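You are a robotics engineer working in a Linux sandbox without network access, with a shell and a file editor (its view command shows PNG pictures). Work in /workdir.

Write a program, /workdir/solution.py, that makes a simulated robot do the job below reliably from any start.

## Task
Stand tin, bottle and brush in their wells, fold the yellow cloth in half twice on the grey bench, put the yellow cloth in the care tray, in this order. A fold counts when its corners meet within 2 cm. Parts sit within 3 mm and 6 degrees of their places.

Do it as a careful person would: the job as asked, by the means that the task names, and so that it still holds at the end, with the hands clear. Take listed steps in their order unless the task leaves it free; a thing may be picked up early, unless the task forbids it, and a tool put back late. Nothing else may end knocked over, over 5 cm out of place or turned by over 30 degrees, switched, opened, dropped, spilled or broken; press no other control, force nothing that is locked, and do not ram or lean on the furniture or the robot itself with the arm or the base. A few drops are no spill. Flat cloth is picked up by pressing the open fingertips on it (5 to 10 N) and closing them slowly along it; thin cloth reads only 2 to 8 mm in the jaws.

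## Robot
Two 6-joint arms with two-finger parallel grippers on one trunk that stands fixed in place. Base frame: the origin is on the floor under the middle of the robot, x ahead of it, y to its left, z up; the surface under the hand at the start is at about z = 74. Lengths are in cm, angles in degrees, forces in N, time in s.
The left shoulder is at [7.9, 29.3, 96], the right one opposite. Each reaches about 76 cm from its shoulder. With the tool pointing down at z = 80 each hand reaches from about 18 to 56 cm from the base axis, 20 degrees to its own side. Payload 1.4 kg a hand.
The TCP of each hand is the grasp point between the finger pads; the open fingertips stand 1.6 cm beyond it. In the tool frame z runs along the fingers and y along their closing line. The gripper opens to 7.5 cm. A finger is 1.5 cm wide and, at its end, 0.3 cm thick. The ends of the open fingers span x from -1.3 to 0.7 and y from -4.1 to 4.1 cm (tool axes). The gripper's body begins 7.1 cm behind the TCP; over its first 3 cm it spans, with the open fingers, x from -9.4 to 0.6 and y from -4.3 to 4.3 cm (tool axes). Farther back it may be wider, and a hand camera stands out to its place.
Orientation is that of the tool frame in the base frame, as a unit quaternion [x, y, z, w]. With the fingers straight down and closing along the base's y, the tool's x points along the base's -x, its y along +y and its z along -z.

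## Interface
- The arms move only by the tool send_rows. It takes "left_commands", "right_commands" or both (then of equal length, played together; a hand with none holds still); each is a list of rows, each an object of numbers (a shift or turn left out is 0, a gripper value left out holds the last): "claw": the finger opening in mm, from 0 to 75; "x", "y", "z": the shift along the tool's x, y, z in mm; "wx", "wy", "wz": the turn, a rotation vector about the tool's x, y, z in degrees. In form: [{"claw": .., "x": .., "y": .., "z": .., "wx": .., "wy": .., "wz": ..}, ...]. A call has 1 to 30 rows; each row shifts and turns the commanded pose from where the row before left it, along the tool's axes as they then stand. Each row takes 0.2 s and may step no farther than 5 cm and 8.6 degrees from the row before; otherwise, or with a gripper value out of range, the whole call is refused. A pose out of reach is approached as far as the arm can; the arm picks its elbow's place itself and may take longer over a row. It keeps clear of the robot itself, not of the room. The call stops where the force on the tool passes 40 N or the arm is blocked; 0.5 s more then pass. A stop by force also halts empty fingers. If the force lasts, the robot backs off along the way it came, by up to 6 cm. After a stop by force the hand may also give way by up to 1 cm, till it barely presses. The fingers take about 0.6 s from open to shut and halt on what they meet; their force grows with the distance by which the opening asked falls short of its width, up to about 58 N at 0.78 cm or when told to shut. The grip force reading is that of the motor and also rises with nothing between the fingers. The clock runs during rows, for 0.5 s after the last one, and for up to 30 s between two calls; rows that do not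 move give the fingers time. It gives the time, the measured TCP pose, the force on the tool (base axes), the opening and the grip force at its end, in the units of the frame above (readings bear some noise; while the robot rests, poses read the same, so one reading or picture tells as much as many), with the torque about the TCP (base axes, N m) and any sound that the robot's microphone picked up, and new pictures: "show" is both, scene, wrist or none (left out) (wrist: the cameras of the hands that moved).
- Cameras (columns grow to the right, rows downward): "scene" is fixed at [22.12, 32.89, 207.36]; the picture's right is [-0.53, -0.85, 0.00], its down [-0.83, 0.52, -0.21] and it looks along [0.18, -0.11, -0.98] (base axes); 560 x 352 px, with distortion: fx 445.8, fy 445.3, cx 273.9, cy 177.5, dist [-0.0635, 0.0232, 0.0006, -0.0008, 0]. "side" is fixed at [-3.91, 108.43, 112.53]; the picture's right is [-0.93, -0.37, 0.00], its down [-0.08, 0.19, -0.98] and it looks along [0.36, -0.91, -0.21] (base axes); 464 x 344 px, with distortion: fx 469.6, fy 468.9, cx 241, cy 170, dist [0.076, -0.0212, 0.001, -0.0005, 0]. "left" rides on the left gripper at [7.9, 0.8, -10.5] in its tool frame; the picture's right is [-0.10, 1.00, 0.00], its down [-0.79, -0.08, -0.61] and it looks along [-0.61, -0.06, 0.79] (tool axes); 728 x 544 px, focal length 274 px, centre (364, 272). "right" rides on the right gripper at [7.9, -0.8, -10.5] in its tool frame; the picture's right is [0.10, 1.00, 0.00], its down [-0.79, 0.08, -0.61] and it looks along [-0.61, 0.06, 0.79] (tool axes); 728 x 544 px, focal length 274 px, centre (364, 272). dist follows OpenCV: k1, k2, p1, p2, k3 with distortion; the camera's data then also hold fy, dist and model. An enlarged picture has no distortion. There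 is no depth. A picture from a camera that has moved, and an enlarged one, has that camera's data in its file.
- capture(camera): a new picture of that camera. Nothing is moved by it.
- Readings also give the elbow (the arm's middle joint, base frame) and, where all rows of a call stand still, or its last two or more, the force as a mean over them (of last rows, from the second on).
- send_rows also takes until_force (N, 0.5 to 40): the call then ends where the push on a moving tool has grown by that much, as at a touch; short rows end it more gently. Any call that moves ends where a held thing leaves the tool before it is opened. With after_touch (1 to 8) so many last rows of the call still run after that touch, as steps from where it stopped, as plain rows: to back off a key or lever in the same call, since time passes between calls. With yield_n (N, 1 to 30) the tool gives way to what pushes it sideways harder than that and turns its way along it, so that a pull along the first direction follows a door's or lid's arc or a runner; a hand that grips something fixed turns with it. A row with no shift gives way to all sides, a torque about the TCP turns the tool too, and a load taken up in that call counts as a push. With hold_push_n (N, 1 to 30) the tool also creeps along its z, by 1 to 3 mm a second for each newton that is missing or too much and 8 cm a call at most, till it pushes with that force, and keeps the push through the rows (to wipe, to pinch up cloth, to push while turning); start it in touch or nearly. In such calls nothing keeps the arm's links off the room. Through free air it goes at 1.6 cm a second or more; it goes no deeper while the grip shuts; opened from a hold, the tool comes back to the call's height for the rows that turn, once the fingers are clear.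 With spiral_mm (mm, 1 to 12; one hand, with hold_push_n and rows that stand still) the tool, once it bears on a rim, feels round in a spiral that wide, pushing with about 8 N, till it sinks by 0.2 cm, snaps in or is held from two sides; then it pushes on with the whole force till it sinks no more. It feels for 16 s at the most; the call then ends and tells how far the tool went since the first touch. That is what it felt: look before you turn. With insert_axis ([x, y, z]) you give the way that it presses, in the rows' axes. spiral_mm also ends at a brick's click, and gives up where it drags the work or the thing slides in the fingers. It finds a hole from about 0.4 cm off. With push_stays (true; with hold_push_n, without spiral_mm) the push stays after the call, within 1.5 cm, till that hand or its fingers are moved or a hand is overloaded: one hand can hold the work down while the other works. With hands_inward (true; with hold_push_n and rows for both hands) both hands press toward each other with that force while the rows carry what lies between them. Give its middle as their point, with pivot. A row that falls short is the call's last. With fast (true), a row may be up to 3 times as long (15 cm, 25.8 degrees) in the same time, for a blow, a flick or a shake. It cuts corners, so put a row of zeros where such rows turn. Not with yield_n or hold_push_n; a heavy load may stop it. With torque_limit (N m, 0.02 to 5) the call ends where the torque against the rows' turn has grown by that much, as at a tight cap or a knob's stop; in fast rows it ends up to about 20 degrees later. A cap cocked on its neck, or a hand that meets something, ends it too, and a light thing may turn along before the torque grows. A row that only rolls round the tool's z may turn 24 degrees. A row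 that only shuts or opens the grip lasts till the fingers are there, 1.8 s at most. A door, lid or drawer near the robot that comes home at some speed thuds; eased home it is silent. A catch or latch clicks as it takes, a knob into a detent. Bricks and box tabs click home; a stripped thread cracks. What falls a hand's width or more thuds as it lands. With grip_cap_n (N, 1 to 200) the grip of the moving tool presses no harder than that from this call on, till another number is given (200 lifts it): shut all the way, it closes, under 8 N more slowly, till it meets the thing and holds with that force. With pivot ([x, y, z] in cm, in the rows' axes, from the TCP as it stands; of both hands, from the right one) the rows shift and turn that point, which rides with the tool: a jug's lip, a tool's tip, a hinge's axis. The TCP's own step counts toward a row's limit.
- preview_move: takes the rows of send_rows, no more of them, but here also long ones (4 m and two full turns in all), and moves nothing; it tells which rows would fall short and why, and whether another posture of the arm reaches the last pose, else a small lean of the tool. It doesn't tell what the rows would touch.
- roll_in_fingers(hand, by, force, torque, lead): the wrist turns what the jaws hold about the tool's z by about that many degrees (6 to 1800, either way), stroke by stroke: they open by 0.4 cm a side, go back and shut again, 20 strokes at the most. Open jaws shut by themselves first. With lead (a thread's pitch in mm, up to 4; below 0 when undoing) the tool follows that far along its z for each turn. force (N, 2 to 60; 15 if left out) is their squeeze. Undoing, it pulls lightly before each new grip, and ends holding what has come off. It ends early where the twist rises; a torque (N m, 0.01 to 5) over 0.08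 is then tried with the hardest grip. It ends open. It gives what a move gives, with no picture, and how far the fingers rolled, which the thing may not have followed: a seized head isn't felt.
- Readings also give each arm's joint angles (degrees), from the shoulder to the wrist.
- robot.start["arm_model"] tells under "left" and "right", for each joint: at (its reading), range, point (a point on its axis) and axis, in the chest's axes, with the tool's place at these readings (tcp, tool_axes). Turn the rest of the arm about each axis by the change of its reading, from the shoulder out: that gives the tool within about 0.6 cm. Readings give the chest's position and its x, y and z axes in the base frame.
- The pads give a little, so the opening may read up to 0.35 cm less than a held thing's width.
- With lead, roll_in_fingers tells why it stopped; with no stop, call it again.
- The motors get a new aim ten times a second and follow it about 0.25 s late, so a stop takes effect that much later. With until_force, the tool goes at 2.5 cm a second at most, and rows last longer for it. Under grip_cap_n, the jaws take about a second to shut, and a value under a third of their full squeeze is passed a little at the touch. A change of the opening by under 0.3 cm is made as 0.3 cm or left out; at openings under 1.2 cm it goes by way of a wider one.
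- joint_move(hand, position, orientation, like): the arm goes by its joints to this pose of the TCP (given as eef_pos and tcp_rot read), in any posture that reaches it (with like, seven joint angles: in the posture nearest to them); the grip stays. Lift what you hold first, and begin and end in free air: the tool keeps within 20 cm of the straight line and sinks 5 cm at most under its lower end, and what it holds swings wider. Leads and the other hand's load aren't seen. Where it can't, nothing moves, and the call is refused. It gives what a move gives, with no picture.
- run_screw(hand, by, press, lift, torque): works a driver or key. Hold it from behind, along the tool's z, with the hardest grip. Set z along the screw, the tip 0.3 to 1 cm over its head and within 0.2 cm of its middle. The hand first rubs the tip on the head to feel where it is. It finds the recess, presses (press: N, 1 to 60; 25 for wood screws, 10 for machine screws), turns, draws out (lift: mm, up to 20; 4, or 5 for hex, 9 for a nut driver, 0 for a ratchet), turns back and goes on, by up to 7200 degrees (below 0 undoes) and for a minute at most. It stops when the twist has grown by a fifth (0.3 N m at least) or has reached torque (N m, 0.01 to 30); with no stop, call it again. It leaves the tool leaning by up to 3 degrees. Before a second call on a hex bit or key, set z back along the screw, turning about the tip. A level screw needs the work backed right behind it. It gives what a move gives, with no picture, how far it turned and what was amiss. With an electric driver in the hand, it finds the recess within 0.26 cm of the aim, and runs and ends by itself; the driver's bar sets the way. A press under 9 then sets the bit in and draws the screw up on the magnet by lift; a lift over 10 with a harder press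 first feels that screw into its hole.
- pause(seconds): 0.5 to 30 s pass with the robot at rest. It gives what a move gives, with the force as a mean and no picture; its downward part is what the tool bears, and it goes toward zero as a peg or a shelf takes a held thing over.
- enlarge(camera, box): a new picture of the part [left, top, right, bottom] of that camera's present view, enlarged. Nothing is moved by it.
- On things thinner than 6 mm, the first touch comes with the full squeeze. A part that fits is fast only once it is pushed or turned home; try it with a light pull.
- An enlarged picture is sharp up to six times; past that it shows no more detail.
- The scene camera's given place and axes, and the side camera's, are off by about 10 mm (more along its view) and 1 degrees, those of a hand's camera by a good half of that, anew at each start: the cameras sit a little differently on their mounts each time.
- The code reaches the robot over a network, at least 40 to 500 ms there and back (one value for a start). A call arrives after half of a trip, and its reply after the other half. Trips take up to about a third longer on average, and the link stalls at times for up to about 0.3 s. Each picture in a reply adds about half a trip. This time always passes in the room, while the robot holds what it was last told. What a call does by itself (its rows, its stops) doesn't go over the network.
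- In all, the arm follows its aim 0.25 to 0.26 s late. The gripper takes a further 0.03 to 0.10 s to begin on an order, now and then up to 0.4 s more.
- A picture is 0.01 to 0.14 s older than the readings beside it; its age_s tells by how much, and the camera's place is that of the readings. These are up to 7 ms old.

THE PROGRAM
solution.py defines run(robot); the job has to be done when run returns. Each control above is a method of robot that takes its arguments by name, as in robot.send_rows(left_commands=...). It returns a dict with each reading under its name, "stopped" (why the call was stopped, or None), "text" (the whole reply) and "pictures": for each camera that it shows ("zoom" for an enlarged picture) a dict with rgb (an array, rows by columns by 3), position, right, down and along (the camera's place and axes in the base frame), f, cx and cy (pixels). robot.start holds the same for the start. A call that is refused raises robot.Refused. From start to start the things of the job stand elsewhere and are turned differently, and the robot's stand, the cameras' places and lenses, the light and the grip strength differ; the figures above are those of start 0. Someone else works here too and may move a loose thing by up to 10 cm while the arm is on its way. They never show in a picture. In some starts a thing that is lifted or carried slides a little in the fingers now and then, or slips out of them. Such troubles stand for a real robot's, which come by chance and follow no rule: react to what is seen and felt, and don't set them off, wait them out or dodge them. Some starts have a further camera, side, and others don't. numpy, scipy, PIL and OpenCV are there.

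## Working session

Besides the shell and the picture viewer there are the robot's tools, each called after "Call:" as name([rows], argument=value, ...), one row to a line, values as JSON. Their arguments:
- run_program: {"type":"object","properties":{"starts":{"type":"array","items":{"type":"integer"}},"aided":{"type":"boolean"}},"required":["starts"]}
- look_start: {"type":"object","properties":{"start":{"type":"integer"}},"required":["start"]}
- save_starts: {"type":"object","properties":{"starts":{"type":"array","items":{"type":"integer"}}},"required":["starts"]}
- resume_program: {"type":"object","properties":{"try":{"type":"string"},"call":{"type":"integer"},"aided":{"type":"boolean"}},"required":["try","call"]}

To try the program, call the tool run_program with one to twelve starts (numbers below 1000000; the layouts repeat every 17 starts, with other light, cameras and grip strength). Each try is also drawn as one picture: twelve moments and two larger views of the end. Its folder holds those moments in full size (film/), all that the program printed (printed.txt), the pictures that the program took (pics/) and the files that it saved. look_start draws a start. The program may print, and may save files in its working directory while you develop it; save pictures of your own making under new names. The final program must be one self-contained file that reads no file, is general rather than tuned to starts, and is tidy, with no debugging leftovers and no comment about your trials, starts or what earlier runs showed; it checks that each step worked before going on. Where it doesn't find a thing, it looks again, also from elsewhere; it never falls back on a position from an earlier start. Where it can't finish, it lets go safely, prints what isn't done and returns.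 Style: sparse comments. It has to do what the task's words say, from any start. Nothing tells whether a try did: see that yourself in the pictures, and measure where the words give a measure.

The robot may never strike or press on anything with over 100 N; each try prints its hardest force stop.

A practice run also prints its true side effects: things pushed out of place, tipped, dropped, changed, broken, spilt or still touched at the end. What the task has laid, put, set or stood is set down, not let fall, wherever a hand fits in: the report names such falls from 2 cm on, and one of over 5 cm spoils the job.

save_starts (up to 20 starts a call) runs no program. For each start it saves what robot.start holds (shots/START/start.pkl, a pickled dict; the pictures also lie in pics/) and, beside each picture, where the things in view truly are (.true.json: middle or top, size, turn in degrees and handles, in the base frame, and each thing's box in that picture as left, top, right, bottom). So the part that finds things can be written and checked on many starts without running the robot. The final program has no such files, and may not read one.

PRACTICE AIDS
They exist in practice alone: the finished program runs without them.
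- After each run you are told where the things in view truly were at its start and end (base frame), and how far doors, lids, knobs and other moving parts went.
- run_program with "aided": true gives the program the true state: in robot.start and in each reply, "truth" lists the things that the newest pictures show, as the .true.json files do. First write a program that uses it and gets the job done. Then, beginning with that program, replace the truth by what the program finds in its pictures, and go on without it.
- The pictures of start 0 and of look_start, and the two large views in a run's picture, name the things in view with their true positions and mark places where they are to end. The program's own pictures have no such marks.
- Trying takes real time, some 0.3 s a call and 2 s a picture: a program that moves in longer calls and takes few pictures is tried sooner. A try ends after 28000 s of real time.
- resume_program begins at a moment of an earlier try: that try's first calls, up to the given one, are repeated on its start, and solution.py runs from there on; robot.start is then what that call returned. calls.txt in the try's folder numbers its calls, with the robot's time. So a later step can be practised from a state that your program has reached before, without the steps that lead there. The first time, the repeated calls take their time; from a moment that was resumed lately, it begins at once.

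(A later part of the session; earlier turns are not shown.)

```bash
cd /workdir; cat src/j_job.py; cat dev/w1.py; cat dev/k2.py dev/k3.py; cat dev/build.sh; ls runs | tail -30
```

```text
# ---------------------------------------------------------------- the job

STEPS = ["stand the tin in its well", "stand the bottle in its well", "stand the brush in its well",
         "fold the cloth once", "fold the cloth a second time", "put the cloth in the tray"]


def work(rig):
    """Does the steps in their order, and yields after each."""
    locate_tray(rig)
    park(rig, rig.left)
    survey(rig, rig.right)
    parts = make_parts()
    for part in parts:
        stand_in_well(rig, part, parts)
        yield
    go_above(rig, rig.right, rig.right.pose)
    park(rig, rig.right)
    survey(rig, rig.left)
    corner = free_corner(rig)
    strip = fold_once(rig, corner + [5, 19, 0])
    yield
    stack = fold_again(rig, strip, corner + [3, 9, 0])
    yield
    lay_in_tray(rig, stack, corner + [13, 12, 0])
    if not is_in_tray(rig):
        raise Unfinished("the cloth does not lie within the tray")
    yield


def withdraw(rig):
    """Sets down whatever a hand still holds, and takes the hands clear."""
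    for arm in rig.arms:
        if arm.squeezing and arm.opening > CLOTH_HELD:
            point = on_bench(tip_of(arm.pose))
            point[1] = min(point[1], 30)
            height = tip_of(arm.pose)[2] - BENCH
            rig.move({arm: [carried(arm, arm.pose[:3, :3], point + z * UP) for z in (height, 1.2)]}, step=0.5, until_force=8)
            rig.grip([arm], [arm.opening + 1.5] * 4)
        if tip_of(arm.pose)[2] < BENCH + SAFE_HEIGHT:
            rig.move({arm: [raised(arm, arm.pose, SAFE_HEIGHT + 2)]}, step=1.2)
        park(rig, arm)


def run(robot):
    rig, done = Rig(robot), 0
    try:
        for _ in work(rig):
            done += 1
    except (Unfinished, robot.Refused) as reason:
        print("Not done: %s (%s)." % (", ".join(STEPS[done:]), reason))
    else:
        print("All steps are done.")
    try:
        withdraw(rig)
    except (Unfinished, robot.Refused) as reason:
        print("The hands could not be taken clear (%s)." % reason)
NAMES = dict(tin='green wax tin', bottle='leather cream bottle', brush='wooden polishing brush')
SHOTS = []; RIG = []
def true_part(rig, p):
    t = rig.robot.truth[NAMES[p.name]]; c = apply(TW(rig), t['centre'])
    return flat(c[0], c[1], t['yaw'] + 90 + bearing(TW(rig)[:3, 0]), c[2] - p.height / 2), t.get('tilt')
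def true_tray(rig):
    t = rig.robot.truth['care tray']; return TW(rig) @ flat(*t['top'][:2], t['yaw'] + 90) @ flat(0, -7.2, 0, 0)
_look = Rig.look
def _look2(rig, arm):
    view = _look(rig, arm); T = TW(rig)
    SHOTS.append(dict(n=rig.robot.n, tag=arm.name, cam=view.pose, tool=arm.pose, read=arm.read, opening=arm.opening, tray=rig.tray, TW=T, truth=dict(rig.robot.truth)))
    _pk.dump(SHOTS, open('shots.pkl', 'wb')); return view
Rig.look = _look2
def traced(name, show=lambda *a: ''):
    f = globals()[name]
    def g(*a, **k):
        r = f(*a, **k); LOG(name.upper(), show(r, *a)); return r
    globals()[name] = g
def _err(rig, p, pose):
    g, tilt = true_part(rig, p); return None if pose is None else (pose[:3, 3] - g[:3, 3]).round(2)
def _well(r, rig, view, p, pose, parts):
    g, tilt = true_part(rig, p); tr = (inverse(true_tray(rig) @ p.seat) @ g)[:3, 3]
    if r is None: return '%s MISSING tray true %s tilt %s' % (p.name, tr, tilt)
    m = inverse(r @ p.seat) @ pose; return '%s seen %s tilt %.1f true %s tilt %s err %s seated %s' % (p.name, m[:3, 3], np.degrees(np.arccos(m[2, 2])), tr, tilt, m[:3, 3] - tr, is_seated(p, pose, r))
traced('tray_behind', _well)
_sh = Part.seen_held
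def _sh2(p, view, tool, held):
    r = _sh(p, view, tool, held)
    if r is None: LOG('HELD MISSING', p.name)
    elif norm((r - held)[:3, 3]) > 0.5: LOG('SLID', p.name, (r - held)[:3, 3])
    return r
Part.seen_held = _sh2
traced('put_back', lambda r, rig, p, *a: p.name)
traced('spot', lambda r, rig, v, p, *a: '%s %s' % (p.name, _err(rig, p, r)))
traced('pick_up', lambda r, rig, p, *a: '%s %s w %.2f' % (p.name, None if r is None else _err(rig, p, rig.right.pose @ r), rig.right.opening))
traced('carry', lambda r, rig, p, *a: '%s %s' % (p.name, r))
traced('lower_into_well', lambda r, rig, p, *a: '%s %s' % (p.name, r[1]))
KEYS = [(28.5, 45.5), (37, 31), (38.0, 37.8), (37, 33), (37.5, 35.1), (38, 27), (34, 36), (37, 25), (33, 30), (34.3, 29.8), (38, 41), (40, 28), (24.7, 28.8), (33, 44), (32, 34), (34, 38), (42, 27)]
def layout(robot):
    c = np.array([t for t in robot.start['truth'] if t['name'] == 'yellow cloth'][0]['own_corners'][0][:2])
    return int(np.argmin(np.linalg.norm(np.array(KEYS) - c, axis=1)))
RIG = []
def r1(a): return np.round(np.asarray(a, float), 1).ravel().tolist()
def TC(shot=None):
    rig = RIG[0]; C = true_corners(rig)
    if shot: zoom(rig, shot if shot in rig.robot.start['pictures'] else 'scene', C.mean(0) * [1, 1, 0] + [0, 0, max(C[:, 2].mean(), 77)], 18); C = true_corners(rig)
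    if not hasattr(rig, 'o'): rig.o = np.argsort([(bearing(c - C.mean(0)) - 90) % 360 for c in C])
    return C[rig.o]
def rel(C, ref, way): return r1(np.array([(C - ref) @ way, (C - ref) @ np.cross(UP, way), C[..., 2] - BENCH]).T)
def wrapf(name, after=None, before=None):
    f = globals()[name]
    def g(*a, **k):
        b = before(*a) if before else None
        r = f(*a, **k)
        try:
            if after: LOG(name.upper(), after(r, b, *a))
        except Exception as e: LOG('wrapper', name, repr(e))
        return r
    globals()[name] = g
def mx(C): return 'max %.1f' % max(norm(a - b) for a in C for b in C)
def _cc(r, b, view, guess, *a):
    if r is None: return 'None'
    C = TC(); RIG[0].B = C[[3, 2]]; d = np.linalg.norm((C - r)[:, :2], axis=1); return [(int(i), r1((r - C[i])[:2]), r1(C[i, 2] - BENCH)) for i in np.argsort(d)[:2] if d[i] < 3]
wrapf('cloth_corner', _cc)
wrapf('find_edge', lambda r, b, rig, g, o, *a: r1((r - rig.tray[:3, 3] - [-24.5, 73.5, 0]) @ o))
wrapf('find_cloth', lambda r, b, rig, *a: (r1((r.middle - TC().mean(0))[:2]), r1([r.length, r.width, bearing(r.far)])))
wrapf('take_corners', lambda r, b, rig, c, *a: (r is not None, rig.left.opening, rig.right.opening, [rel(C, tip_of(a.pose), AHEAD) for a, C in zip(rig.arms, TC('side'))]))
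def g1(C): return r1(C[0] - C[3]), r1(C[1] - C[2])
wrapf('lay_in_two', lambda r, b, rig, *a: (r is not None, g1(TC('side'))))
def sdir(C): return 'dir %.0f' % bearing(C[1] + C[2] - C[0] - C[3])
def peek(rig, arm):
    if PEEK: rig.robot.enlarge(camera=arm.name, box=[224, 90, 504, 300])
PEEK = True
def stack(way=None, shot=None):
    C = TC(shot); return 'RB', r1(C[2] - C[1]), 'LB', r1(C[3] - C[1]), 'LT', r1(C[0] - C[1]), mx(C)
def holder(): return min(RIG[0].arms, key=lambda a: norm(tip_of(a.pose) - TC().mean(0)))
def layers(C): return 'L', r1(C[0] - C[3]), 'R', r1(C[1] - C[2])
def stack(way=None, shot=None):
    C = TC(shot); return 'LT', r1(C[0] - C[3]), 'RT', r1(C[1] - C[3]), 'RB', r1(C[2] - C[3]), mx(C)
def note(tag):
    rig = RIG[0]
    if not hasattr(rig, 'second'): return
    C = TC('side'); tip = tip_of(rig.left.pose)
    far = np.cross(unit((tip - tip_of(rig.right.pose)) * [1, 1, 0]), UP); D = C - tip
    if tag == 'SHUT': LOG(tag, rig.left.opening, rig.right.opening, 'along', r1(D @ far), 'cross', r1(D @ np.cross(UP, far)))
    elif tag == 'HANG': LOG(tag, rig.left.opening, rig.right.opening, 'z', r1(D[:, 2]), 'cross', r1(D @ np.cross(UP, far)), 'along', r1(D @ far))
    else: LOG(tag, stack())
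def top(rig, middle, tag, arm=None):
    arm = arm or rig.left; view = rig.look(arm)
    u = view.pixels(np.array([middle]))[0]; u = np.clip(u, [160, 120], [568, 424]).astype(int)
    rig.robot.enlarge(camera=arm.name, box=[int(u[0] - 160), int(u[1] - 120), int(u[0] + 160), int(u[1] + 120)]); LOG(tag, stack())
wrapf('turn_strip', lambda r, b, rig, *a: (layers(TC('side')), 'dir', round(bearing(TC()[3] - TC()[2])), r1(TC()[2, :2])), lambda rig, *a: setattr(rig, 'second', 1))
wrapf('turn_stack', lambda r, b, rig, *a: stack(None, 'side'), lambda rig, st, *a: top(rig, st.middle, 'TOP'))
wrapf('lay_trailing', lambda r, b, rig, *a: stack(None, 'side'))
wrapf('fold_again', lambda r, b, rig, *a: stack())
wrapf('pat', lambda r, b, rig, *a: g1(TC()))
def _tip(r, b, rig, arm, *a):
    peek(rig, arm); return r, arm.opening, stack(None, 'side')
wrapf('take_tip', _tip)
def _sheet(r, b, rig, arm, middle, length, width, *a):
    if length < 25 or hasattr(rig, 'second'): return r1([r.length, r.width])
    C = TC(); right = unit((C[2] - C[3]) * [1, 1, 0]); far = np.cross(UP, right); u, w = (r.outline - C[3]) @ right, (r.outline - C[3]) @ far
    LOG('STRIP far', r1([np.median(w[(abs(u - a) < 1) & (w > 8)]) for a in (4, 15, 26)]), 'near', r1([np.median(w[(abs(u - a) < 1) & (w < 8)]) for a in (8, 15, 22)]), 'Bdrag', r1((C[[3, 2]] - rig.B)[:, 0]))
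wrapf('see_sheet', _sheet)
wrapf('is_in_tray', lambda r, b, rig: (top(rig, TC().mean(0) - [7, -7, 0], 'TRAYTOP', rig.right), bool(r), stack(LEFT), 'at', r1(apply(inverse(rig.tray), TC().mean(0)))))
_locate = locate_tray
def locate_tray(rig):
    _locate(rig); RIG.append(rig); TW(rig); TC(); rig.k = layout(rig.robot); rig.tray0 = true_tray(rig)
    if 'VARY' in globals(): v = VARY(rig.k); globals().update(v); LOG('V', *['%s=%s' % i for i in v.items()])
def part_report(rig):
    out = []
    for p in make_parts():
        g, tilt = true_part(rig, p); m = inverse(true_tray(rig) @ p.seat) @ g
        out.append((p.name, r1(m[:3, 3]), tilt) + (() if p.round else (round(wrap(bearing(m[:3, 0]), 180)),)))
    return out, 'tray', r1((true_tray(rig) - rig.tray0)[:2, 3])
_run = run
def print(*a): LOG('PRINT', *a)
@guarded
def run(robot):
    robot = Spy(robot); _run(robot)
    rig = RIG[0]; zoom(rig, 'scene', rig.tray[:3, 3], 28); LOG('END', part_report(rig), stack(LEFT))
_sc = steer_cloth
def steer_cloth(rig, sheet, middle, angle):
    a0 = bearing(np.subtract(*TC()[:2])); _sc(rig, sheet, middle, angle); C = TC('side')
    LOG('TURNED', round(angle), 'got', round(wrap(bearing(C[0] - C[1]) - a0)), r1([norm(C[k] - C[k - 1]) for k in range(4)]), r1((C.mean(0) - middle)[:2]))
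_sq = square_cloth
def square_cloth(rig, *a):
    r = _sq(rig, *a); del rig.o; TC(); return r
_ft = fold_turned
def fold_turned(rig, middle, place, length, width):
    save_state(rig, 'turned', args=(middle, place, length, width)); st = _ft(rig, middle, place, length, width); save_state(rig, 'four', stack=st.__dict__); return st
def VARY(k):
    i = [0, 1, 2, 3, 4, 5, 6, 7, 9, 12, 14, 16].index(k)
    return dict(ASIDE=(0.0, 0.8)[i % 2], ARC=(5, 7.5)[i // 2 % 2], END_DEPTH=(2.6, 3.4, 3.0)[i // 4], STACK_TURN=(-90, -90, 90)[i % 3])
#!/bin/bash
# usage: build.sh [extra dev file]
cd /workdir; cat src/*.py > solution.py
for f in "$@"; do cat $f >> solution.py; done
059_start9
060_start5
061_start0
061_start1
061_start12
061_start14
061_start16
061_start2
061_start3
061_start4
061_start5
061_start6
061_start7
061_start9
062_start5
063_start5
064_start0
064_start1
064_start12
064_start14
064_start16
064_start2
064_start3
064_start4
064_start5
064_start6
064_start7
064_start9
065_start5
066_start5
```

```bash
cd /workdir; cat src/a_geometry.py src/d_arm.py src/e_rig.py src/h_cloth.py
```

```text
"""Stands tin, bottle and brush in their wells, folds the cloth twice and lays it in the tray.

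Lengths are in cm and angles in degrees. Poses are 4x4 matrices in a frame in which the bench is
level at BENCH. The cameras and the arms are calibrated against the tray while the program runs.
"""
import itertools

import cv2
import numpy as np
from scipy.ndimage import map_coordinates
from scipy.optimize import least_squares
from scipy.spatial.transform import Rotation

BENCH = 74.0
UP = np.array([0.0, 0.0, 1.0])


class Unfinished(Exception):
    """A step could not be done."""


# ---------------------------------------------------------------- geometry

def turn(vector):
    return cv2.Rodrigues(np.radians(np.asarray(vector, float)))[0]


def turn_vector(matrix):
    return Rotation.from_matrix(matrix).as_rotvec(degrees=True)


def frame(rotation=np.eye(3), place=(0, 0, 0)):
    pose = np.eye(4)
    pose[:3, :3], pose[:3, 3] = rotation, place
    return pose


def inverse(pose):
    return frame(pose[:3, :3].T, -pose[:3, :3].T @ pose[:3, 3])


def apply(pose, points):
    return np.asarray(points, float) @ pose[:3, :3].T + pose[:3, 3]


def about(pivot, change):
    """A turn by change[:3] about the pivot, then a shift by change[3:]."""
    rotation = turn(change[:3])
    return frame(rotation, pivot - rotation @ pivot + change[3:])


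def change_of(pivot, pose):
    return np.r_[turn_vector(pose[:3, :3]), apply(pose, pivot) - pivot]


def shifted(pose, shift):
    return frame(place=shift) @ pose


def between(first, second, share):
    rotation = first[:3, :3] @ turn(share * turn_vector(first[:3, :3].T @ second[:3, :3]))
    return frame(rotation, first[:3, 3] + share * (second[:3, 3] - first[:3, 3]))


def flat(x, y, yaw=0.0, z=BENCH):
    return frame(turn([0, 0, yaw]), [x, y, z])


def on_bench(point, height=0.0):
    return np.r_[point[:2], BENCH + height]


def pointing(yaw, lean=0.0):
    """The tool's rotation with the fingers down, leaning forward about their closing line."""
    return turn([0, 0, yaw]) @ turn([0, -lean, 0]) @ np.diag([-1.0, 1.0, -1.0])


def bearing(vector):
    return float(np.degrees(np.arctan2(vector[1], vector[0])))


def heading(angle):
    return np.array([np.cos(np.radians(angle)), np.sin(np.radians(angle))])


def wrap(angle, period=360.0):
    return (angle + period / 2) % period - period / 2


def norm(vector):
    return float(np.linalg.norm(vector))


def unit(vectors):
    vectors = np.asarray(vectors, float)
    return vectors / np.maximum(np.linalg.norm(vectors, axis=-1, keepdims=True), 1e-9)


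def nearest_rotation(matrix):
    left, _, right = np.linalg.svd(matrix)
    return left @ right


# ---------------------------------------------------------------- the arms

FINGERTIP = np.array([0.1, 0.0, 1.6])
FINGER_BACK = np.array([[0.65, 0.31, 1.3], [0.64, 0.74, -1.1], [0.65, 2.355, -5.0]])
FINGER_FRONT = np.array([[-0.74, 0, 1.3], [-1.98, 0, -0.2], [-3.12, 0, -2.2], [-4.03, 0, -3.6]])
FINGER_END = np.array([[0.64, 0.1, 1.6], [0.64, 0.2, 1.6]])
MOUNT_DOUBT = np.array([0.5, 0.5, 0.5, 0.35, 0.35, 0.9])


def tip_pose(point, rotation):
    """The tool pose that puts the middle of the fingertips at this point."""
    return frame(rotation, np.asarray(point) - rotation @ FINGERTIP)


def tip_of(pose):
    return apply(pose, FINGERTIP)


def finger_edges(opening):
    model = []
    for side in (-1, 1):
        mirror = np.array([1, side, 1])
        for line, outward, count in ((FINGER_BACK, (0, 1, 0), 9), (FINGER_FRONT, (0, -1, 0), 4), (FINGER_END, UP, 4)):
            line = (line + [0, opening / 2, 0]) * mirror
            for start, end in zip(line, line[1:]):
                points = np.linspace(start, end, count + 2)[1:-1]
                model.append(edges(points, unit(end - start), outward * mirror, (0.15, 0.15, 0.15)))
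    return np.concatenate(model)


def hand_blocks(opening):
    """Convex pieces that cover the gripper, in the tool's frame."""
    blocks = [np.array([[x, y, z] for x in (-9.5, 0.9) for y in (-6.3, 6.3) for z in (-5.4, -14)])]
    tip = [[0.85, -0.15, 1.8], [0.85, 0.5, 1.8], [-0.8, -0.15, 1.8], [-0.8, 0.5, 1.8]]
    waist = [[0.85, -0.15, -1.1], [0.85, 0.95, -1.1], [-2.8, -0.15, -1.1], [-2.8, 0.95, -1.1]]
    root = [[0.85, -0.15, -6.0], [0.85, 3.0, -6.0], [-6.2, -0.15, -6.0], [-6.2, 3.0, -6.0]]
    for piece in (tip + waist, waist + root):
        blocks += [(np.array(piece) + [0, opening / 2, 0]) * [1, side, 1] for side in (-1, 1)]
    return blocks


class Arm:
    """One arm's geometry, and how its true pose differs from the pose that it reads."""

    # Joint offsets, the base's turn and shift, and the camera's turn and shift on its mount.
    USUAL = np.r_[np.zeros(6), 0.1, -0.7, 0.1, 0, 0, -0.2, np.zeros(6)]
    DOUBT = np.r_[0.5, 0.6, 0.6, 4.0, 2.0, 3.0, 0.25, 0.6, 1.5, 3.0, 3.0, 0.6]
    PLAY = np.array([0.15, 0.15, 0.15, 0.2, 0.2, 0.2])
    SAG = np.array([0, 0, 0, 0.07, 0.1, 0])
    # How far each joint stays behind its aim by friction.
    LAG = np.array([0.15, 1.1, 0.65, 0.55, 0.65, 0.5])

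    def __init__(self, name, start):
        self.name, self.side = name, 1.0 if name == "left" else -1.0
        self.foot = np.array(start["arm_model"][name]["point"][0]) + start["chest position"]
        self.shoulder_height = start["arm_model"][name]["point"][1][2] + start["chest position"][2]
        self.update(start)
        self.restart(self.read)
        self.mount = inverse(self.read) @ stated_pose(start["pictures"][name])
        self.errors = self.USUAL.copy()
        self.mount_guess, self.mount_weight = np.zeros(6), np.diag(1 / MOUNT_DOUBT)
        self.sightings = []

    def update(self, reply):
        self.read = frame(Rotation.from_quat(reply[self.name + "_tcp_rot"]).as_matrix(), reply[self.name + "_eef_pos"])
        self.opening = reply[self.name + "_grip_width"]
        self.squeezing = reply[self.name + "_gripper_force"] > 10
        self.force = np.array(reply[self.name + "_ft_force"])
        self.torque = np.array(reply[self.name + "_ft_torque"])

    def restart(self, read, sure=True):
        """Takes the robot's aim to be this pose. The goal is where the reading is meant to be."""
        self.aim, self.goal, self.lead, self.sure = read, read, np.zeros(6), sure

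    def joints(self, pose):
        """The six joints' angles, axes and places for a tool pose as read."""
        wrist, along = apply(pose, [-4.43, 0, -16.6]), pose[:3, 2]
        swing = bearing(wrist - self.foot)
        ahead, across = np.r_[heading(swing), 0], np.r_[heading(swing + 90), 0]
        nose = unit(np.cross(along, across))
        knuckle = wrist + 7.4 * np.cross(nose, across)
        shoulder = np.r_[self.foot[:2] + 2.0 * ahead[:2], self.shoulder_height]
        out, up = (knuckle - shoulder) @ ahead, knuckle[2] - shoulder[2]
        bend = np.arccos(np.clip((out ** 2 + up ** 2 - 26.4 ** 2 - 25.22 ** 2) / (2 * 26.4 * 25.22), -1, 1))
        lift = np.arctan2(out, up) - np.arctan2(25.22 * np.sin(bend), 26.4 + 25.22 * np.cos(bend))
        elbow = shoulder + 26.4 * (np.sin(lift) * ahead + np.cos(lift) * UP)
        pitch = np.arctan2(-nose[2], nose @ ahead) + np.pi - lift - bend
        roll = np.arctan2(-pose[:3, 0] @ np.cross(nose, along), -pose[:3, 0] @ nose)
        angles = np.degrees([np.radians(swing), lift, bend, pitch, np.arcsin(along @ across), roll])
        angles += [0, 0, 13.76, -13.76, 0, 0]
        return angles, [UP, across, across, across, nose, -along], [self.foot, shoulder, elbow, knuckle, wrist, wrist]

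    def angles(self, pose):
        return self.joints(pose)[0]

    def turned(self, pose, angles, sag=np.zeros(6)):
        """The pose after the joints have turned by these angles, and given way to the hand's weight."""
        _, axes, places = self.joints(pose)
        weight, total = apply(pose, [-4.2, 0, -12.5]), np.eye(4)
        for axis, place, angle, give in zip(axes, places, angles, sag):
            lever = weight - place
            total = total @ about(place, np.r_[axis * (angle + give * (lever[0] * axis[1] - lever[1] * axis[0])), 0, 0, 0])
        return total @ pose

    def as_true(self, read, errors):
        return about(self.foot, errors[6:12]) @ self.turned(read, errors[:6], self.SAG)

    @property
    def pose(self):
        return self.as_true(self.read, self.errors)

    @property
    def camera_on_tool(self):
        return self.mount @ about(np.zeros(3), self.errors[12:])

    def as_read(self, pose):
        read = pose
        for _ in range(3):
            read = read @ inverse(self.as_true(read, self.errors)) @ pose
        return frame(nearest_rotation(read[:3, :3]), read[:3, 3])

    def reaches(self, pose, margin=1.0):
        swing, lift, bend, pitch, yaw, roll = self.angles(self.as_read(pose))
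        return (22 + 14 * margin < bend < 174 - 6 * margin and abs(pitch) < 87 - 5 * margin
                and abs(roll) < 116 - 8 * margin and abs(yaw) < 60 and lift > -40 and abs(swing) < 100)

    def aim_for(self, pose):
        """The aim that brings the tool on to this true pose, each joint being led against its friction."""
        read = self.as_read(pose)
        self.lead = np.clip(self.lead + 4 * (self.angles(read) - self.angles(self.goal)), -self.LAG, self.LAG)
        self.goal = read
        return self.turned(read, self.lead)

    def corrected_aim(self):
        """The aim that takes out what each joint still misses of the goal."""
        miss = self.angles(self.goal) - self.angles(self.read)
        way = np.sign(miss)
        lead = way * np.clip(way * (self.lead + miss), 0.6 * self.LAG, self.LAG + 1.0)
        self.lead = np.where(np.abs(miss) > 0.1, lead, self.lead)
        return self.turned(self.goal, self.lead)

    def miss(self):
        """How far the tool is from its goal, in cm and in degrees."""
        change = change_of(self.read[:3, 3], self.goal @ inverse(self.read))
        return norm(change[3:]), norm(change[:3])

    def row_to(self, aim):
        step = inverse(self.aim) @ aim
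        share = min(1.0, 4.9 / max(norm(step[:3, 3]), 1e-9), 8.5 / max(norm(turn_vector(step[:3, :3])), 1e-9))
        step = between(np.eye(4), step, share)
        self.aim = self.aim @ step
        values = np.r_[10 * step[:3, 3], turn_vector(step[:3, :3])]
        return dict(zip(("x", "y", "z", "wx", "wy", "wz"), values.round(4).tolist()))

    def arc_to(self, pose):
        """The path to a pose along which all joints turn evenly."""
        angles = self.angles(self.as_read(pose)) - self.angles(self.goal)
        return [self.as_true(self.turned(self.goal, share * angles), self.errors) for share in (0.2, 0.4, 0.6, 0.8)] + [pose]

    def toward(self, place):
        return bearing(np.asarray(place)[:2] - self.foot[:2])

    def fit_fingers(self, view, opening):
        """Finds the camera's place on its mount from the outline of the fingers."""
        view.pose = np.eye(4)
        model, pivot = finger_edges(opening), self.mount[:3, 3]
        fits = []
        for x, y, z in np.mgrid[-0.5:0.6:0.5, -0.5:0.6:0.5, -1.4:1.5:1.4].reshape(3, -1).T:
            guess = inverse(self.mount @ frame(place=[x, y, z]))
            fits.append(Fit(view, guess, lambda eye: model, [0.6] * 3 + [1.0] * 3, (14, 9, 6, 4, 3, 3), pivot))
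        best = max(fits, key=lambda fit: fit.hits)
        if best.share < 0.6:
            return False
        self.mount_guess = change_of(np.zeros(3), inverse(self.mount) @ inverse(best.pose))
        self.mount_weight = np.diag(1 / np.array([0.2, 0.3, 0.3, 0.06, 0.06, 0.08]))
        self.calibrate()
        return True

    def add_sighting(self, read, camera, fit, guess, pivot):
        """Notes where a fit of the tray puts the camera at this reading."""
        _, axes, places = self.joints(read)
        to_tray = inverse(guess)
        play = np.array([change_of(pivot, to_tray @ about(place, np.r_[axis * angle, 0, 0, 0]) @ guess)
                         for axis, place, angle in zip(axes, places, self.PLAY)])
        spread = np.linalg.inv(fit.information + 1e-3 * np.eye(6)) + play.T @ play + 0.03 ** 2 * np.eye(6)
        self.sightings.append((read, camera, guess, pivot, np.linalg.cholesky(np.linalg.inv(spread)).T))
        self.calibrate()

    def calibrate(self):
        def misses(errors):
            on_tool = self.mount @ about(np.zeros(3), errors[12:])
            out = [(errors - self.USUAL)[:12] / self.DOUBT, self.mount_weight @ (errors[12:] - self.mount_guess)]
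            for read, camera, tray, pivot, weight in self.sightings[:6] + self.sightings[6:][-6:]:
                expected = self.as_true(read, errors) @ on_tool
                out.append(weight @ change_of(pivot, inverse(tray) @ expected @ inverse(camera) @ tray))
            return np.concatenate(out)

        self.errors = least_squares(misses, self.errors, loss="soft_l1", f_scale=2.5, max_nfev=4).x


def stated_pose(picture):
    axes = np.array([picture["right"], picture["down"], picture["along"]], float).T
    return frame(nearest_rotation(axes), picture["position"])


# ---------------------------------------------------------------- moving and looking

OUT_OF_REACH, LOST_HOLD = "out of reach", "left the tool"


class Rig:
    """The robot, moved along paths of true poses."""

    def __init__(self, robot):
        self.robot = robot
        self.arms = self.left, self.right = Arm("left", robot.start), Arm("right", robot.start)
        self.tray = self.overhead = None

    def note(self, reply):
        for arm in self.arms:
            arm.update(reply)

    def play(self, aims, openings=None, **options):
        """Sends the arms through their aims and openings, row by row. Returns why it stopped, or None."""
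        for first in range(0, len(next(iter(aims.values()))), 30):
            commands = {}
            for arm, poses in aims.items():
                rows = [arm.row_to(pose) for pose in poses[first:first + 30]]
                for row, opening in zip(rows, (openings or {}).get(arm, [])[first:]):
                    row["claw"] = round(10 * float(opening), 2)
                commands[arm.name + "_commands"] = rows
            reply = self.robot.send_rows(**commands, **options)
            self.note(reply)
            stopped = reply["stopped"] or (OUT_OF_REACH if OUT_OF_REACH in reply["text"] else None)
            if stopped:
                for arm in aims:
                    arm.restart(arm.read)
                return stopped
        return None

    def move(self, paths, step=3.0, rest=3, opening=None, tries=3, **options):
        """Moves the arms in step along straight lines through their lists of poses, going on after a harmless stop."""
        rows = {arm: [arm.as_true(arm.goal, arm.errors)] for arm in paths}
        for poses in zip(*paths.values()):
            changes = [inverse(rows[arm][-1]) @ pose for arm, pose in zip(paths, poses)]
            count = max(max(norm(c[:3, 3]) / step, norm(turn_vector(c[:3, :3])) / 6.5) for c in changes)
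            for arm, pose in zip(paths, poses):
                rows[arm] += [between(rows[arm][-1], pose, share) for share in np.linspace(0, 1, int(count) + 2)[1:]]
        passed = 0
        for _ in range(tries):
            rows = {arm: poses[passed + 1:] or poses[-1:] for arm, poses in rows.items()}
            aims = {arm: [arm.aim_for(pose) for pose in poses + poses[-1:] * rest] for arm, poses in rows.items()}
            stopped = self.play(aims, None if opening is None else dict.fromkeys(paths, [opening]), **options)
            if not stopped or not (OUT_OF_REACH in stopped or LOST_HOLD in stopped):
                break
            passed = 1 + np.argmin(sum(np.linalg.norm(np.array(poses)[:, :3, 3] - arm.pose[:3, 3], axis=1)
                                       for arm, poses in rows.items()))
        return stopped

    def settle(self, arms, near=0.15, level=0.35, tries=4):
        """Brings the tools to their goals, to so many cm and degrees."""
        for _ in range(tries):
            off = [arm for arm in arms if (np.array(arm.miss()) > (near, level)).any()]
            if not off or self.play({arm: [arm.corrected_aim()] * 3 for arm in off}):
                break

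    def grip(self, arms, openings, **options):
        """Sets the fingers to these openings, one after the other."""
        return self.play({arm: [arm.aim] * len(openings) for arm in arms}, {arm: openings for arm in arms}, **options)

    def jump(self, arm, pose):
        """Goes through free air by the joints, which also makes the robot's aim known."""
        read = arm.as_read(pose)
        swing, lift, bend, pitch, yaw, roll = arm.angles(read)
        like = [-arm.side * swing, lift, 0.0, bend, pitch, 90 + arm.side * yaw, arm.side * roll]
        try:
            self.note(self.robot.joint_move(hand=arm.name, position=read[:3, 3].tolist(), like=[float(a) for a in like],
                                            orientation=Rotation.from_matrix(read[:3, :3]).as_quat().tolist()))
        except self.robot.Refused:
            self.move({arm: arm.arc_to(pose)}, step=4.0)
            return
        arm.restart(read)
        self.play({arm: [read] * 2})

    def look(self, arm):
        view = View(self.robot.capture(camera=arm.name)["pictures"][arm.name], arm.pose @ arm.camera_on_tool)
        for block in hand_blocks(arm.opening):
            view.hide(block, arm.pose)
        return view

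    def overview(self, middle, half):
        """An enlarged view, from the scene camera, of the bench around a place."""
        picture, pose = self.overhead
        whole = View(picture, pose)
        around = whole.pixels(middle + half * np.c_[heading(np.arange(0, 360, 30)).T, np.zeros(12)])
        box = np.r_[np.clip(around.min(0), 0, whole.size - 20), np.clip(around.max(0), 20, whole.size)]
        return View(self.robot.enlarge(camera="scene", box=[int(v) for v in box])["pictures"]["zoom"], pose)

    def sight_tray(self, arm, view):
        """Calibrates the arm on the tray in this view, and corrects the view's pose."""
        eye = apply(inverse(self.tray), view.pose[:3, 3])
        doubt = np.array([4.0, 4.0, 4.0, 2.5, 2.5, 1.2]) / (1 + len(arm.sightings[:5]))
        guess = self.tray if len(arm.sightings) > 4 else align_tray(view, self.tray, eye, doubt)
        fit = Fit(view, guess, tray_edges, [2, 2, 2, 1, 1, 1], (12, 8, 5, 3, 3), eye)
        if fit.hits < 120 or fit.share < 0.45:
            return False
        view.pose = self.tray @ inverse(fit.pose) @ view.pose
        arm.add_sighting(arm.read, view.pose, fit, self.tray, eye)
        return True


def within_reach(arm, place, yaw, lean, roll=0.0):
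    """The pose nearest to this one that the arm reaches, by leaning more or else staying short."""
    inward = unit(np.r_[arm.foot[:2] - place[:2], 0])
    for short in np.arange(0, 40, 2.0):
        for extra in np.arange(0, max(36 - lean, 1), 5.0):
            pose = frame(pointing(yaw, lean + extra) @ turn([roll, 0, 0]), place + short * inward)
            if arm.reaches(pose):
                return pose
    raise Unfinished("no pose within the %s arm's reach" % arm.name)


def carried(arm, rotation, point):
    """The pose with the fingertips at this point that leans least from this rotation to be in reach."""
    axis = np.r_[heading(arm.toward(point) + 90), 0]
    for margin in (1.0, 0.2):
        for lean in sorted(np.arange(-20, 51, 2.5), key=lambda lean: abs(lean - 0.1)):
            pose = tip_pose(point, turn(-lean * axis) @ rotation)
            if arm.reaches(pose, margin):
                return pose
    raise Unfinished("a place is out of the %s arm's reach" % arm.name)


def park(rig, arm):
    swing = 70 if arm is rig.left else -35
    pose = frame(pointing(swing, 10), np.r_[arm.foot[:2] + 23 * heading(swing), BENCH + 22])
    if norm(arm.pose[:3, 3] - pose[:3, 3]) > 4:
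        rig.jump(arm, pose)


def locate_tray(rig):
    for attempt in range(3):
        picture = rig.robot.capture(camera="scene")["pictures"]["scene"]
        matrix = np.array([[picture["f"], 0, picture["cx"]], [0, picture.get("fy", picture["f"]), picture["cy"]], [0, 0, 1]])
        square = np.array([matrix[0], [0, picture["f"], picture["cy"]], matrix[2]])
        straight = cv2.undistort(np.asarray(picture["rgb"]), matrix, np.array(picture.get("dist", np.zeros(5))), None, square)
        view = View(dict(picture, rgb=straight), stated_pose(picture))
        fit = Fit(view, search_tray(view), tray_edges, [1, 1, 3, 1, 1, 1], (5, 4, 3, 2, 2))
        if fit.share > 0.3:
            rig.tray = flat(*fit.pose[:2, 3], bearing(fit.pose[:3, 0]))
            rig.overhead = picture, rig.tray @ inverse(fit.pose) @ view.pose
            return
        for arm in rig.arms:
            park(rig, arm)
    raise Unfinished("the tray was not found")


def find_tray_again(rig):
    for arm in rig.arms:
        park(rig, arm)
    view = rig.overview(rig.tray[:3, 3], 35)
    fit = Fit(view, search_tray(view), tray_edges, [0.3, 0.3, 3, 1, 1, 0.2], (9, 6, 4, 3, 3))
    if fit.share < 0.3:
        raise Unfinished("the tray was not found")
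    rig.tray = flat(*fit.pose[:2, 3], bearing(fit.pose[:3, 0]))


def tray_in(rig, view):
    """The tray's pose as a hand's camera sees it from close by, or None."""
    eye = apply(inverse(rig.tray), view.pose[:3, 3])

    def best_from(guess):
        starts = [guess @ flat(*step * axis, 0, 0) for axis in np.eye(2) for step in (-1.2, -0.6, 0.6, 1.2)] + [guess]
        return max((Fit(view, start, tray_edges, [0.7, 0.7, 1, 0.5, 0.5, 0.3], (12, 8, 5, 3, 3), eye) for start in starts),
                   key=lambda fit: fit.hits)

    fit = best_from(rig.tray)
    if fit.share < 0.75:
        guess = align_tray(view, rig.tray, np.zeros(3), np.array([0.2, 0.2, 4, 2, 2, 0.1]))
        fit = max(fit, best_from(guess), key=lambda fit: fit.hits)
    if fit.hits < 40 or fit.share < 0.55:
        return None
    if norm((fit.pose - rig.tray)[:2, 3]) > 0.9:
        rig.tray = flat(*fit.pose[:2, 3], bearing(fit.pose[:3, 0]))
    return fit.pose


# Poses for calibration: the tool's place from the tray's middle, its yaw, lean and roll.
SURVEY = {
    "right": [(-8, -5, 20, 10, 25, 0), (-5, -12, 15, 65, 15, 8), (4, -6, 15, 5, 25, -8), (-6, 4, 15, -35, 20, 0),
              (-12, -8, 14, 15, 35, 0), (0, -6, 14, -10, 0, 0), (-4, -6, 17, 40, 30, -6), (-8, -2, 15, -15, 20, 8)],
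    "left": [(-6, 8, 20, -55, 30, 0), (-12, 10, 14, -30, 35, 8), (2, 12, 14, -100, 25, -8), (-14, -2, 15, 0, 25, 0),
             (-2, 22, 12, -85, 30, 0), (-12, 16, 11, -10, 5, 0), (-6, 10, 16, -70, 30, 6), (-10, 6, 14, -20, 25, -6)],
}


def survey(rig, arm):
    """Calibrates an arm from pictures of the tray and of its own fingers."""
    brightest = None
    for x, y, height, yaw, lean, roll in SURVEY[arm.name]:
        rig.jump(arm, within_reach(arm, rig.tray[:3, 3] + [x, y, height], yaw, lean, roll))
        view = rig.look(arm)
        rig.sight_tray(arm, view)
        brightest = view.rgb if brightest is None else np.maximum(brightest, view.rgb)
        if len(arm.sightings) == 6:
            break
    if len(arm.sightings) < 4:
        raise Unfinished("the %s arm could not be calibrated" % arm.name)
    view.rgb, view.hidden = brightest, np.zeros_like(view.hidden)
    arm.fit_fingers(view, arm.opening)


# ---------------------------------------------------------------- seeing the cloth and the bench

def outlines(view, mask, blocked, z):
    """The outlines of a mask's patches on a level, largest first, without their blocked parts."""
    mask = cv2.morphologyEx((mask & (view.hidden == 0)).astype(np.uint8), cv2.MORPH_OPEN, np.ones((3, 3), np.uint8))
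    contours = cv2.findContours(mask, cv2.RETR_EXTERNAL, cv2.CHAIN_APPROX_NONE)[0]
    blocked = np.pad((view.hidden | blocked)[1:-1, 1:-1], 1, constant_values=1)
    blocked = cv2.dilate(blocked, np.ones((5, 5), np.uint8))
    patches = []
    for contour in sorted(contours, key=cv2.contourArea, reverse=True)[:5]:
        pixels = contour[blocked[contour[:, 0, 1], contour[:, 0, 0]] == 0, 0]
        points = view.on_level(pixels, z)
        points = points[(apply(inverse(view.pose), points)[:, 2] > 0) & (np.abs(points[:, :2] - (45, 15)) < 55).all(1)]
        if len(points) > 30:
            points[:, 2] = BENCH
            patches.append(points[np.unique(np.rint(points / 0.15), axis=0, return_index=True)[1]])
    return patches


def cloth_patches(view, height=0.15):
    return outlines(view, is_yellow(view.rgb), False, BENCH + height)


def cloth_outline(view, height=0.15):
    return (cloth_patches(view, height) + [np.zeros((0, 3))])[0]


def fit_side(outline, start, end, width):
    """The straight part of an outline near a line, as a point and a direction, or None."""
    middle, along = (start + end) / 2, unit(end - start)
    across = np.cross(UP, along)
    run, off = (outline - middle) @ along, (outline - middle) @ across
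    near = (np.abs(run) < norm(end - start) / 2) & (np.abs(off) < width)
    run, off = run[near], off[near]
    if len(run) < 12:
        return None
    slopes, offsets = np.mgrid[-0.3:0.31:0.02, -width:width:0.1].reshape(2, -1)
    votes = np.maximum(1 - ((off - slopes[:, None] * run - offsets[:, None]) / 0.35) ** 2, 0).sum(1)
    best = (votes * (1 - np.abs(slopes))).argmax()
    close = np.abs(off - slopes[best] * run - offsets[best]) < 0.4
    if close.sum() < 12 or np.ptp(run[close]) < 2:
        return None
    slope, offset = np.polyfit(run[close], off[close], 1)
    return middle + offset * across, unit(along + slope * across)


def crossing(first, second):
    (point, along), (other, way) = first, second
    return point + along * np.cross(other - point, way)[2] / np.cross(along, way)[2]


def bench_edge(view, start, end, width):
    """The bench's edge near a line, as a point and a direction, or None."""
    cloth = cv2.dilate(is_yellow(view.rgb).astype(np.uint8), np.ones((7, 7), np.uint8))
    patches = outlines(view, (view.rgb.min(-1) > 0.52) | (cloth > 0), cloth, BENCH)
    return fit_side(patches[0], start, end, width) if patches else None


def cloth_corner(view, guess, outward, radius, height=0.15):
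    """The cloth's outermost corner near a guess, or None."""
    outline = cloth_outline(view, height)
    near = outline[np.linalg.norm(outline - guess, axis=1) < radius]
    if len(near) < 15:
        return None
    corner = near[(near @ outward).argmax()]
    around = outline[np.linalg.norm(outline - corner, axis=1) < 2.5] - corner
    aside = around @ np.cross(UP, outward)
    return corner if aside.min() < -1 and aside.max() > 1 and (around @ outward).max() < 0.2 else None


class Sheet:
    """A four-sided outline. Its corners are near left, near right, far right and far left, seen along a bearing."""

    def __init__(self, outline, ahead=0.0):
        box = cv2.boxPoints(cv2.minAreaRect(outline[:, :2].astype(np.float32))).astype(float)
        order = np.argsort([(bearing(corner - box.mean(0)) - 90 - ahead) % 360 for corner in box])
        box = np.c_[box, np.full(4, BENCH)][order]
        sides = [fit_side(outline, start, end, 2.0) or (start, unit(end - start))
                 for start, end in zip(box, np.roll(box, -1, 0))]
        self.corners = a, b, c, d = np.array([crossing(sides[k - 1], sides[k]) for k in range(4)])
        self.middle, self.outline = self.corners.mean(0), outline
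        self.length, self.width = norm(b + c - a - d) / 2, norm(c + d - a - b) / 2
        self.right = unit(b + c - a - d)
        self.far = np.cross(UP, self.right)

    def measures(self, length, width, within):
        return abs(self.length - length) < within and abs(self.width - width) < within
```

```bash
cd /workdir; ls bak; for d in bak/src_*; do echo $d $(grep -c . $d/i_folding.py) $(grep -o "^def [a-z_]*" $d/i_folding.py | cut -c5- | tr '\n' ' '); done; cat dev/dbg.py; nproc
```

```text
src_a
src_b
src_c
src_d
src_e
src_f
src_g
src_h
src_i
src_j
src_k
src_l
src_m
src_n
src_o
bak/src_a
bak/src_b
bak/src_c
bak/src_d 360 hover view_from_above see_sheet find_near_edge find_cloth slide_cloth scoop_pose let_cloth_go take_corners lay_in_two fold_once slanted drag bring_to_edge take_end lay_in_four let_end_go fold_again take_crease lay_in_tray do_cloth
bak/src_e 396 hover look_at see_sheet find_edge find_cloth slide_cloth scoop_pose let_cloth_go take_corners lay_in_two fold_once slanted take_crease pull_to_edge drag bring_to_edge take_end lay_in_four let_end_go fold_again lay_in_tray do_cloth
bak/src_f 303 hover look_at see_sheet find_edge find_cloth slide_cloth scoop_pose let_cloth_go take_corners lay_in_two fold_once take_edge lay_in_four fold_again lay_in_tray left_rim do_cloth
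bak/src_g 306 hover look_at see_sheet find_edge find_cloth slide_cloth scoop_pose let_cloth_go take_corners lay_in_two fold_once take_edge lay_in_four fold_again lay_in_tray left_rim do_cloth
bak/src_h 317 hover look_at see_sheet find_edge find_cloth slide_cloth scoop_pose let_cloth_go take_corners lay_in_two fold_once take_edge carry_end turn_strip_over find_free_end lay_in_four fold_again lay_in_tray is_in_tray folding_corner
bak/src_i 329 hover look_at see_sheet find_edge find_cloth slide_cloth scoop_pose let_cloth_go take_corners lay_in_two fold_once take_edge carry_end turn_strip_over find_free_end lay_in_four fold_again lay_in_tray is_in_tray folding_corner
bak/src_j 338 hover look_at see_sheet find_edge find_cloth slide_cloth turn_cloth scoop_pose let_cloth_go take_corners lay_in_two fold_once take_edge carry_end turn_strip_over find_free_end lay_in_four fold_again lay_in_tray is_in_tray folding_corner
bak/src_k 378 hover look_at see_sheet find_edge find_cloth pressing_path steer_cloth square_cloth scoop_pose let_cloth_go take_corners lay_in_two fold_once take_edge carry_end turn_strip_over find_free_end lay_in_four fold_again take_tip lay_in_tray is_in_tray folding_corner
bak/src_l 345 hover look_at see_sheet find_edge find_cloth pressing_path steer_cloth square_cloth scoop_pose let_cloth_go take_corners lay_in_two fold_once take_edge lay_in_four fold_again take_tip lay_in_tray is_in_tray folding_corner
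bak/src_m 382 hover look_at see_sheet find_edge find_cloth pressing_path steer_cloth square_cloth scoop_pose let_cloth_go take_corners lay_in_two fold_once pat take_end lay_in_four note smooth fold_again take_tip lay_in_tray is_in_tray folding_corner
bak/src_n 393 hover look_at see_sheet find_edge find_cloth pressing_path steer_cloth square_cloth scoop_pose let_cloth_go take_corners lay_in_two fold_once note pat near_corners take_middle lay_trailing fold_again take_tip take_crease lay_in_tray is_in_tray folding_corner
bak/src_o 387 hover look_at see_sheet find_edge find_cloth pressing_path steer_cloth slide_along square_cloth scoop_pose let_cloth_go take_corners lay_in_two fold_once note pat turning_places turn_strip fold_over fold_again fold_turned turn_stack take_tip lay_in_tray is_in_tray free_corner
# ---- development aids
import pickle as _pk, time as _time, warnings as _w
_w.simplefilter('ignore')
np.set_printoptions(precision=2, suppress=True, linewidth=220)
_T0 = _time.time()
def LOG(*a):
    with open('dbg.txt', 'a') as f: f.write(' '.join(map(str, a)) + '\n')
class Spy:
    def __init__(s, robot):
        s.r = robot; s.start = robot.start; s.Refused = robot.Refused; s.n = 0; s.truth = {t['name']: t for t in robot.start.get('truth', [])}; s.clock = 0
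    def __getattr__(s, name):
        def call(**kw):
            t = _time.time(); r = getattr(s.r, name)(**kw); s.n += 1; s.last = r
            for x in r.get('truth', []): s.truth[x['name']] = x
            rows = max([len(v) for k, v in kw.items() if k.endswith('commands')] + [0])
            if rows and not r.get('stopped') and r['clock'] - s.clock < 0.2 * rows + 0.4: LOG('SHORT', [l[:200] for l in r['text'].split('\n') if 'row' in l])
            s.clock = r.get('clock', s.clock)
            hs = [h for h in ('left', 'right') if h + '_commands' in kw or kw.get('hand') == h]
            LOG('  #%d %s t=%.1f real=%.1f' % (s.n, name, s.clock, _time.time() - t), {k: (len(v) if k.endswith('commands') else v) for k, v in kw.items() if k not in ('position', 'orientation', 'like')},
                *['%s p=%s F=%s T=%s w=%.2f g=%.0f' % (h[0], r[h + '_eef_pos'], r[h + '_ft_force'], r[h + '_ft_torque'], r[h + '_grip_width'], r[h + '_gripper_force']) for h in hs], r.get('stopped') or '')
            return r
        return call
_add = Arm.add_sighting
def _add2(self, read, camera, fit, guess, pivot):
    e = self.as_true(read, self.errors) @ self.camera_on_tool
    tcp = self.as_true(read, self.errors)[:3, 3]
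    LOG('sighting', self.name, len(self.sightings), 'hits', fit.hits, 'share %.2f' % fit.share, 'predicted miss', change_of(tcp, camera @ inverse(e)))
    _add(self, read, camera, fit, guess, pivot)
Arm.add_sighting = _add2
def TW(rig):
    if not hasattr(rig, 'TW'):
        O = np.array(rig.robot.truth['care tray']['top']) + [0, -7.2, -0.6]
        rig.TW = rig.tray @ inverse(flat(O[0], O[1]))
    return rig.TW
def true_corners(rig):
    return apply(TW(rig), rig.robot.truth['yellow cloth']['own_corners'])
def zoom(rig, cam, P, half):
    P = apply(inverse(TW(rig)), P)
    if cam not in rig.robot.start['pictures']: return
    p = rig.robot.start['pictures'][cam]; q = np.array([p['right'], p['down'], p['along']]) @ (np.array(P) - p['position'])
    u = q[:2] / q[2] * p['f'] + [p['cx'], p['cy']]; H, W = p['rgb'].shape[:2]; a = half * p['f'] / q[2]; c = a * H / W
    u = np.clip(u, [a, c], [W - a, H - c])
    return rig.robot.enlarge(camera=cam, box=[int(u[0] - a), int(u[1] - c), int(u[0] + a), int(u[1] + c)])
def tips(arm):
    return apply(arm.pose, [[0.1, s * (arm.opening / 2 + 0.15), 1.6] for s in (-1, 1)])
def setup(robot, arms='rl'):
    robot = Spy(robot); rig = Rig(robot)
    locate_tray(rig)
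    if robot.truth: TW(rig)
    park(rig, rig.left)
    for arm in (rig.right, rig.left):
        if arm.name[0] in arms: survey(rig, arm)
        if arm is rig.right: park(rig, arm)
    return rig
def guarded(f):
    def run(robot):
        import traceback
        try: f(robot)
        except Unfinished as why: LOG('UNFINISHED', why)
        except Exception: LOG('UNFINISHED crash', traceback.format_exc())
    return run
def save_state(rig, name, **extra):
    import zlib, base64
    d = dict(arms=[dict(a.__dict__) for a in rig.arms], rig={k: v for k, v in rig.__dict__.items() if k not in ('robot', 'arms', 'left', 'right', 'overhead')}, extra=extra, truth=rig.robot.truth,
             overhead=(dict(rig.overhead[0], rgb=np.zeros_like(rig.overhead[0]['rgb'])), rig.overhead[1]), cams={c: dict(p, rgb=np.zeros_like(p['rgb'])) for c, p in rig.robot.start['pictures'].items()})
    open(name + '.state', 'w').write(base64.b64encode(zlib.compress(_pk.dumps(d))).decode())
    LOG('STATE', name, 'call', rig.robot.n, 'clock', rig.robot.clock, 'at', rig.left.read[:3, 3])
def load_state(robot):
    import zlib, base64
    now = np.r_[robot.start['left_eef_pos'], robot.start['right_eef_pos']]
    d = min((_pk.loads(zlib.decompress(base64.b64decode(s))) for s in STATES), key=lambda d: norm(np.r_[d['arms'][0]['read'][:3, 3], d['arms'][1]['read'][:3, 3]] - now))
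    rig = Rig.__new__(Rig); rig.__dict__.update(d['rig']); rig.robot = Spy(robot); rig.robot.start = dict(robot.start, pictures=d['cams']); rig.overhead = d['overhead']
    rig.robot.truth = {**d['truth'], **rig.robot.truth}
    rig.arms = rig.left, rig.right = Arm.__new__(Arm), Arm.__new__(Arm)
    for a, v in zip(rig.arms, d['arms']): a.__dict__.update(v)
    LOG('resumed, off by', np.r_[rig.left.read[:3, 3], rig.right.read[:3, 3]] - now)
    rig.note(robot.start)
    return rig, d['extra']
2grep: bak/src_a/i_folding.py: No such file or directory
grep: bak/src_a/i_folding.py: No such file or directory
grep: bak/src_b/i_folding.py: No such file or directory
grep: bak/src_b/i_folding.py: No such file or directory
grep: bak/src_c/i_folding.py: No such file or directory
grep: bak/src_c/i_folding.py: No such file or directory
```

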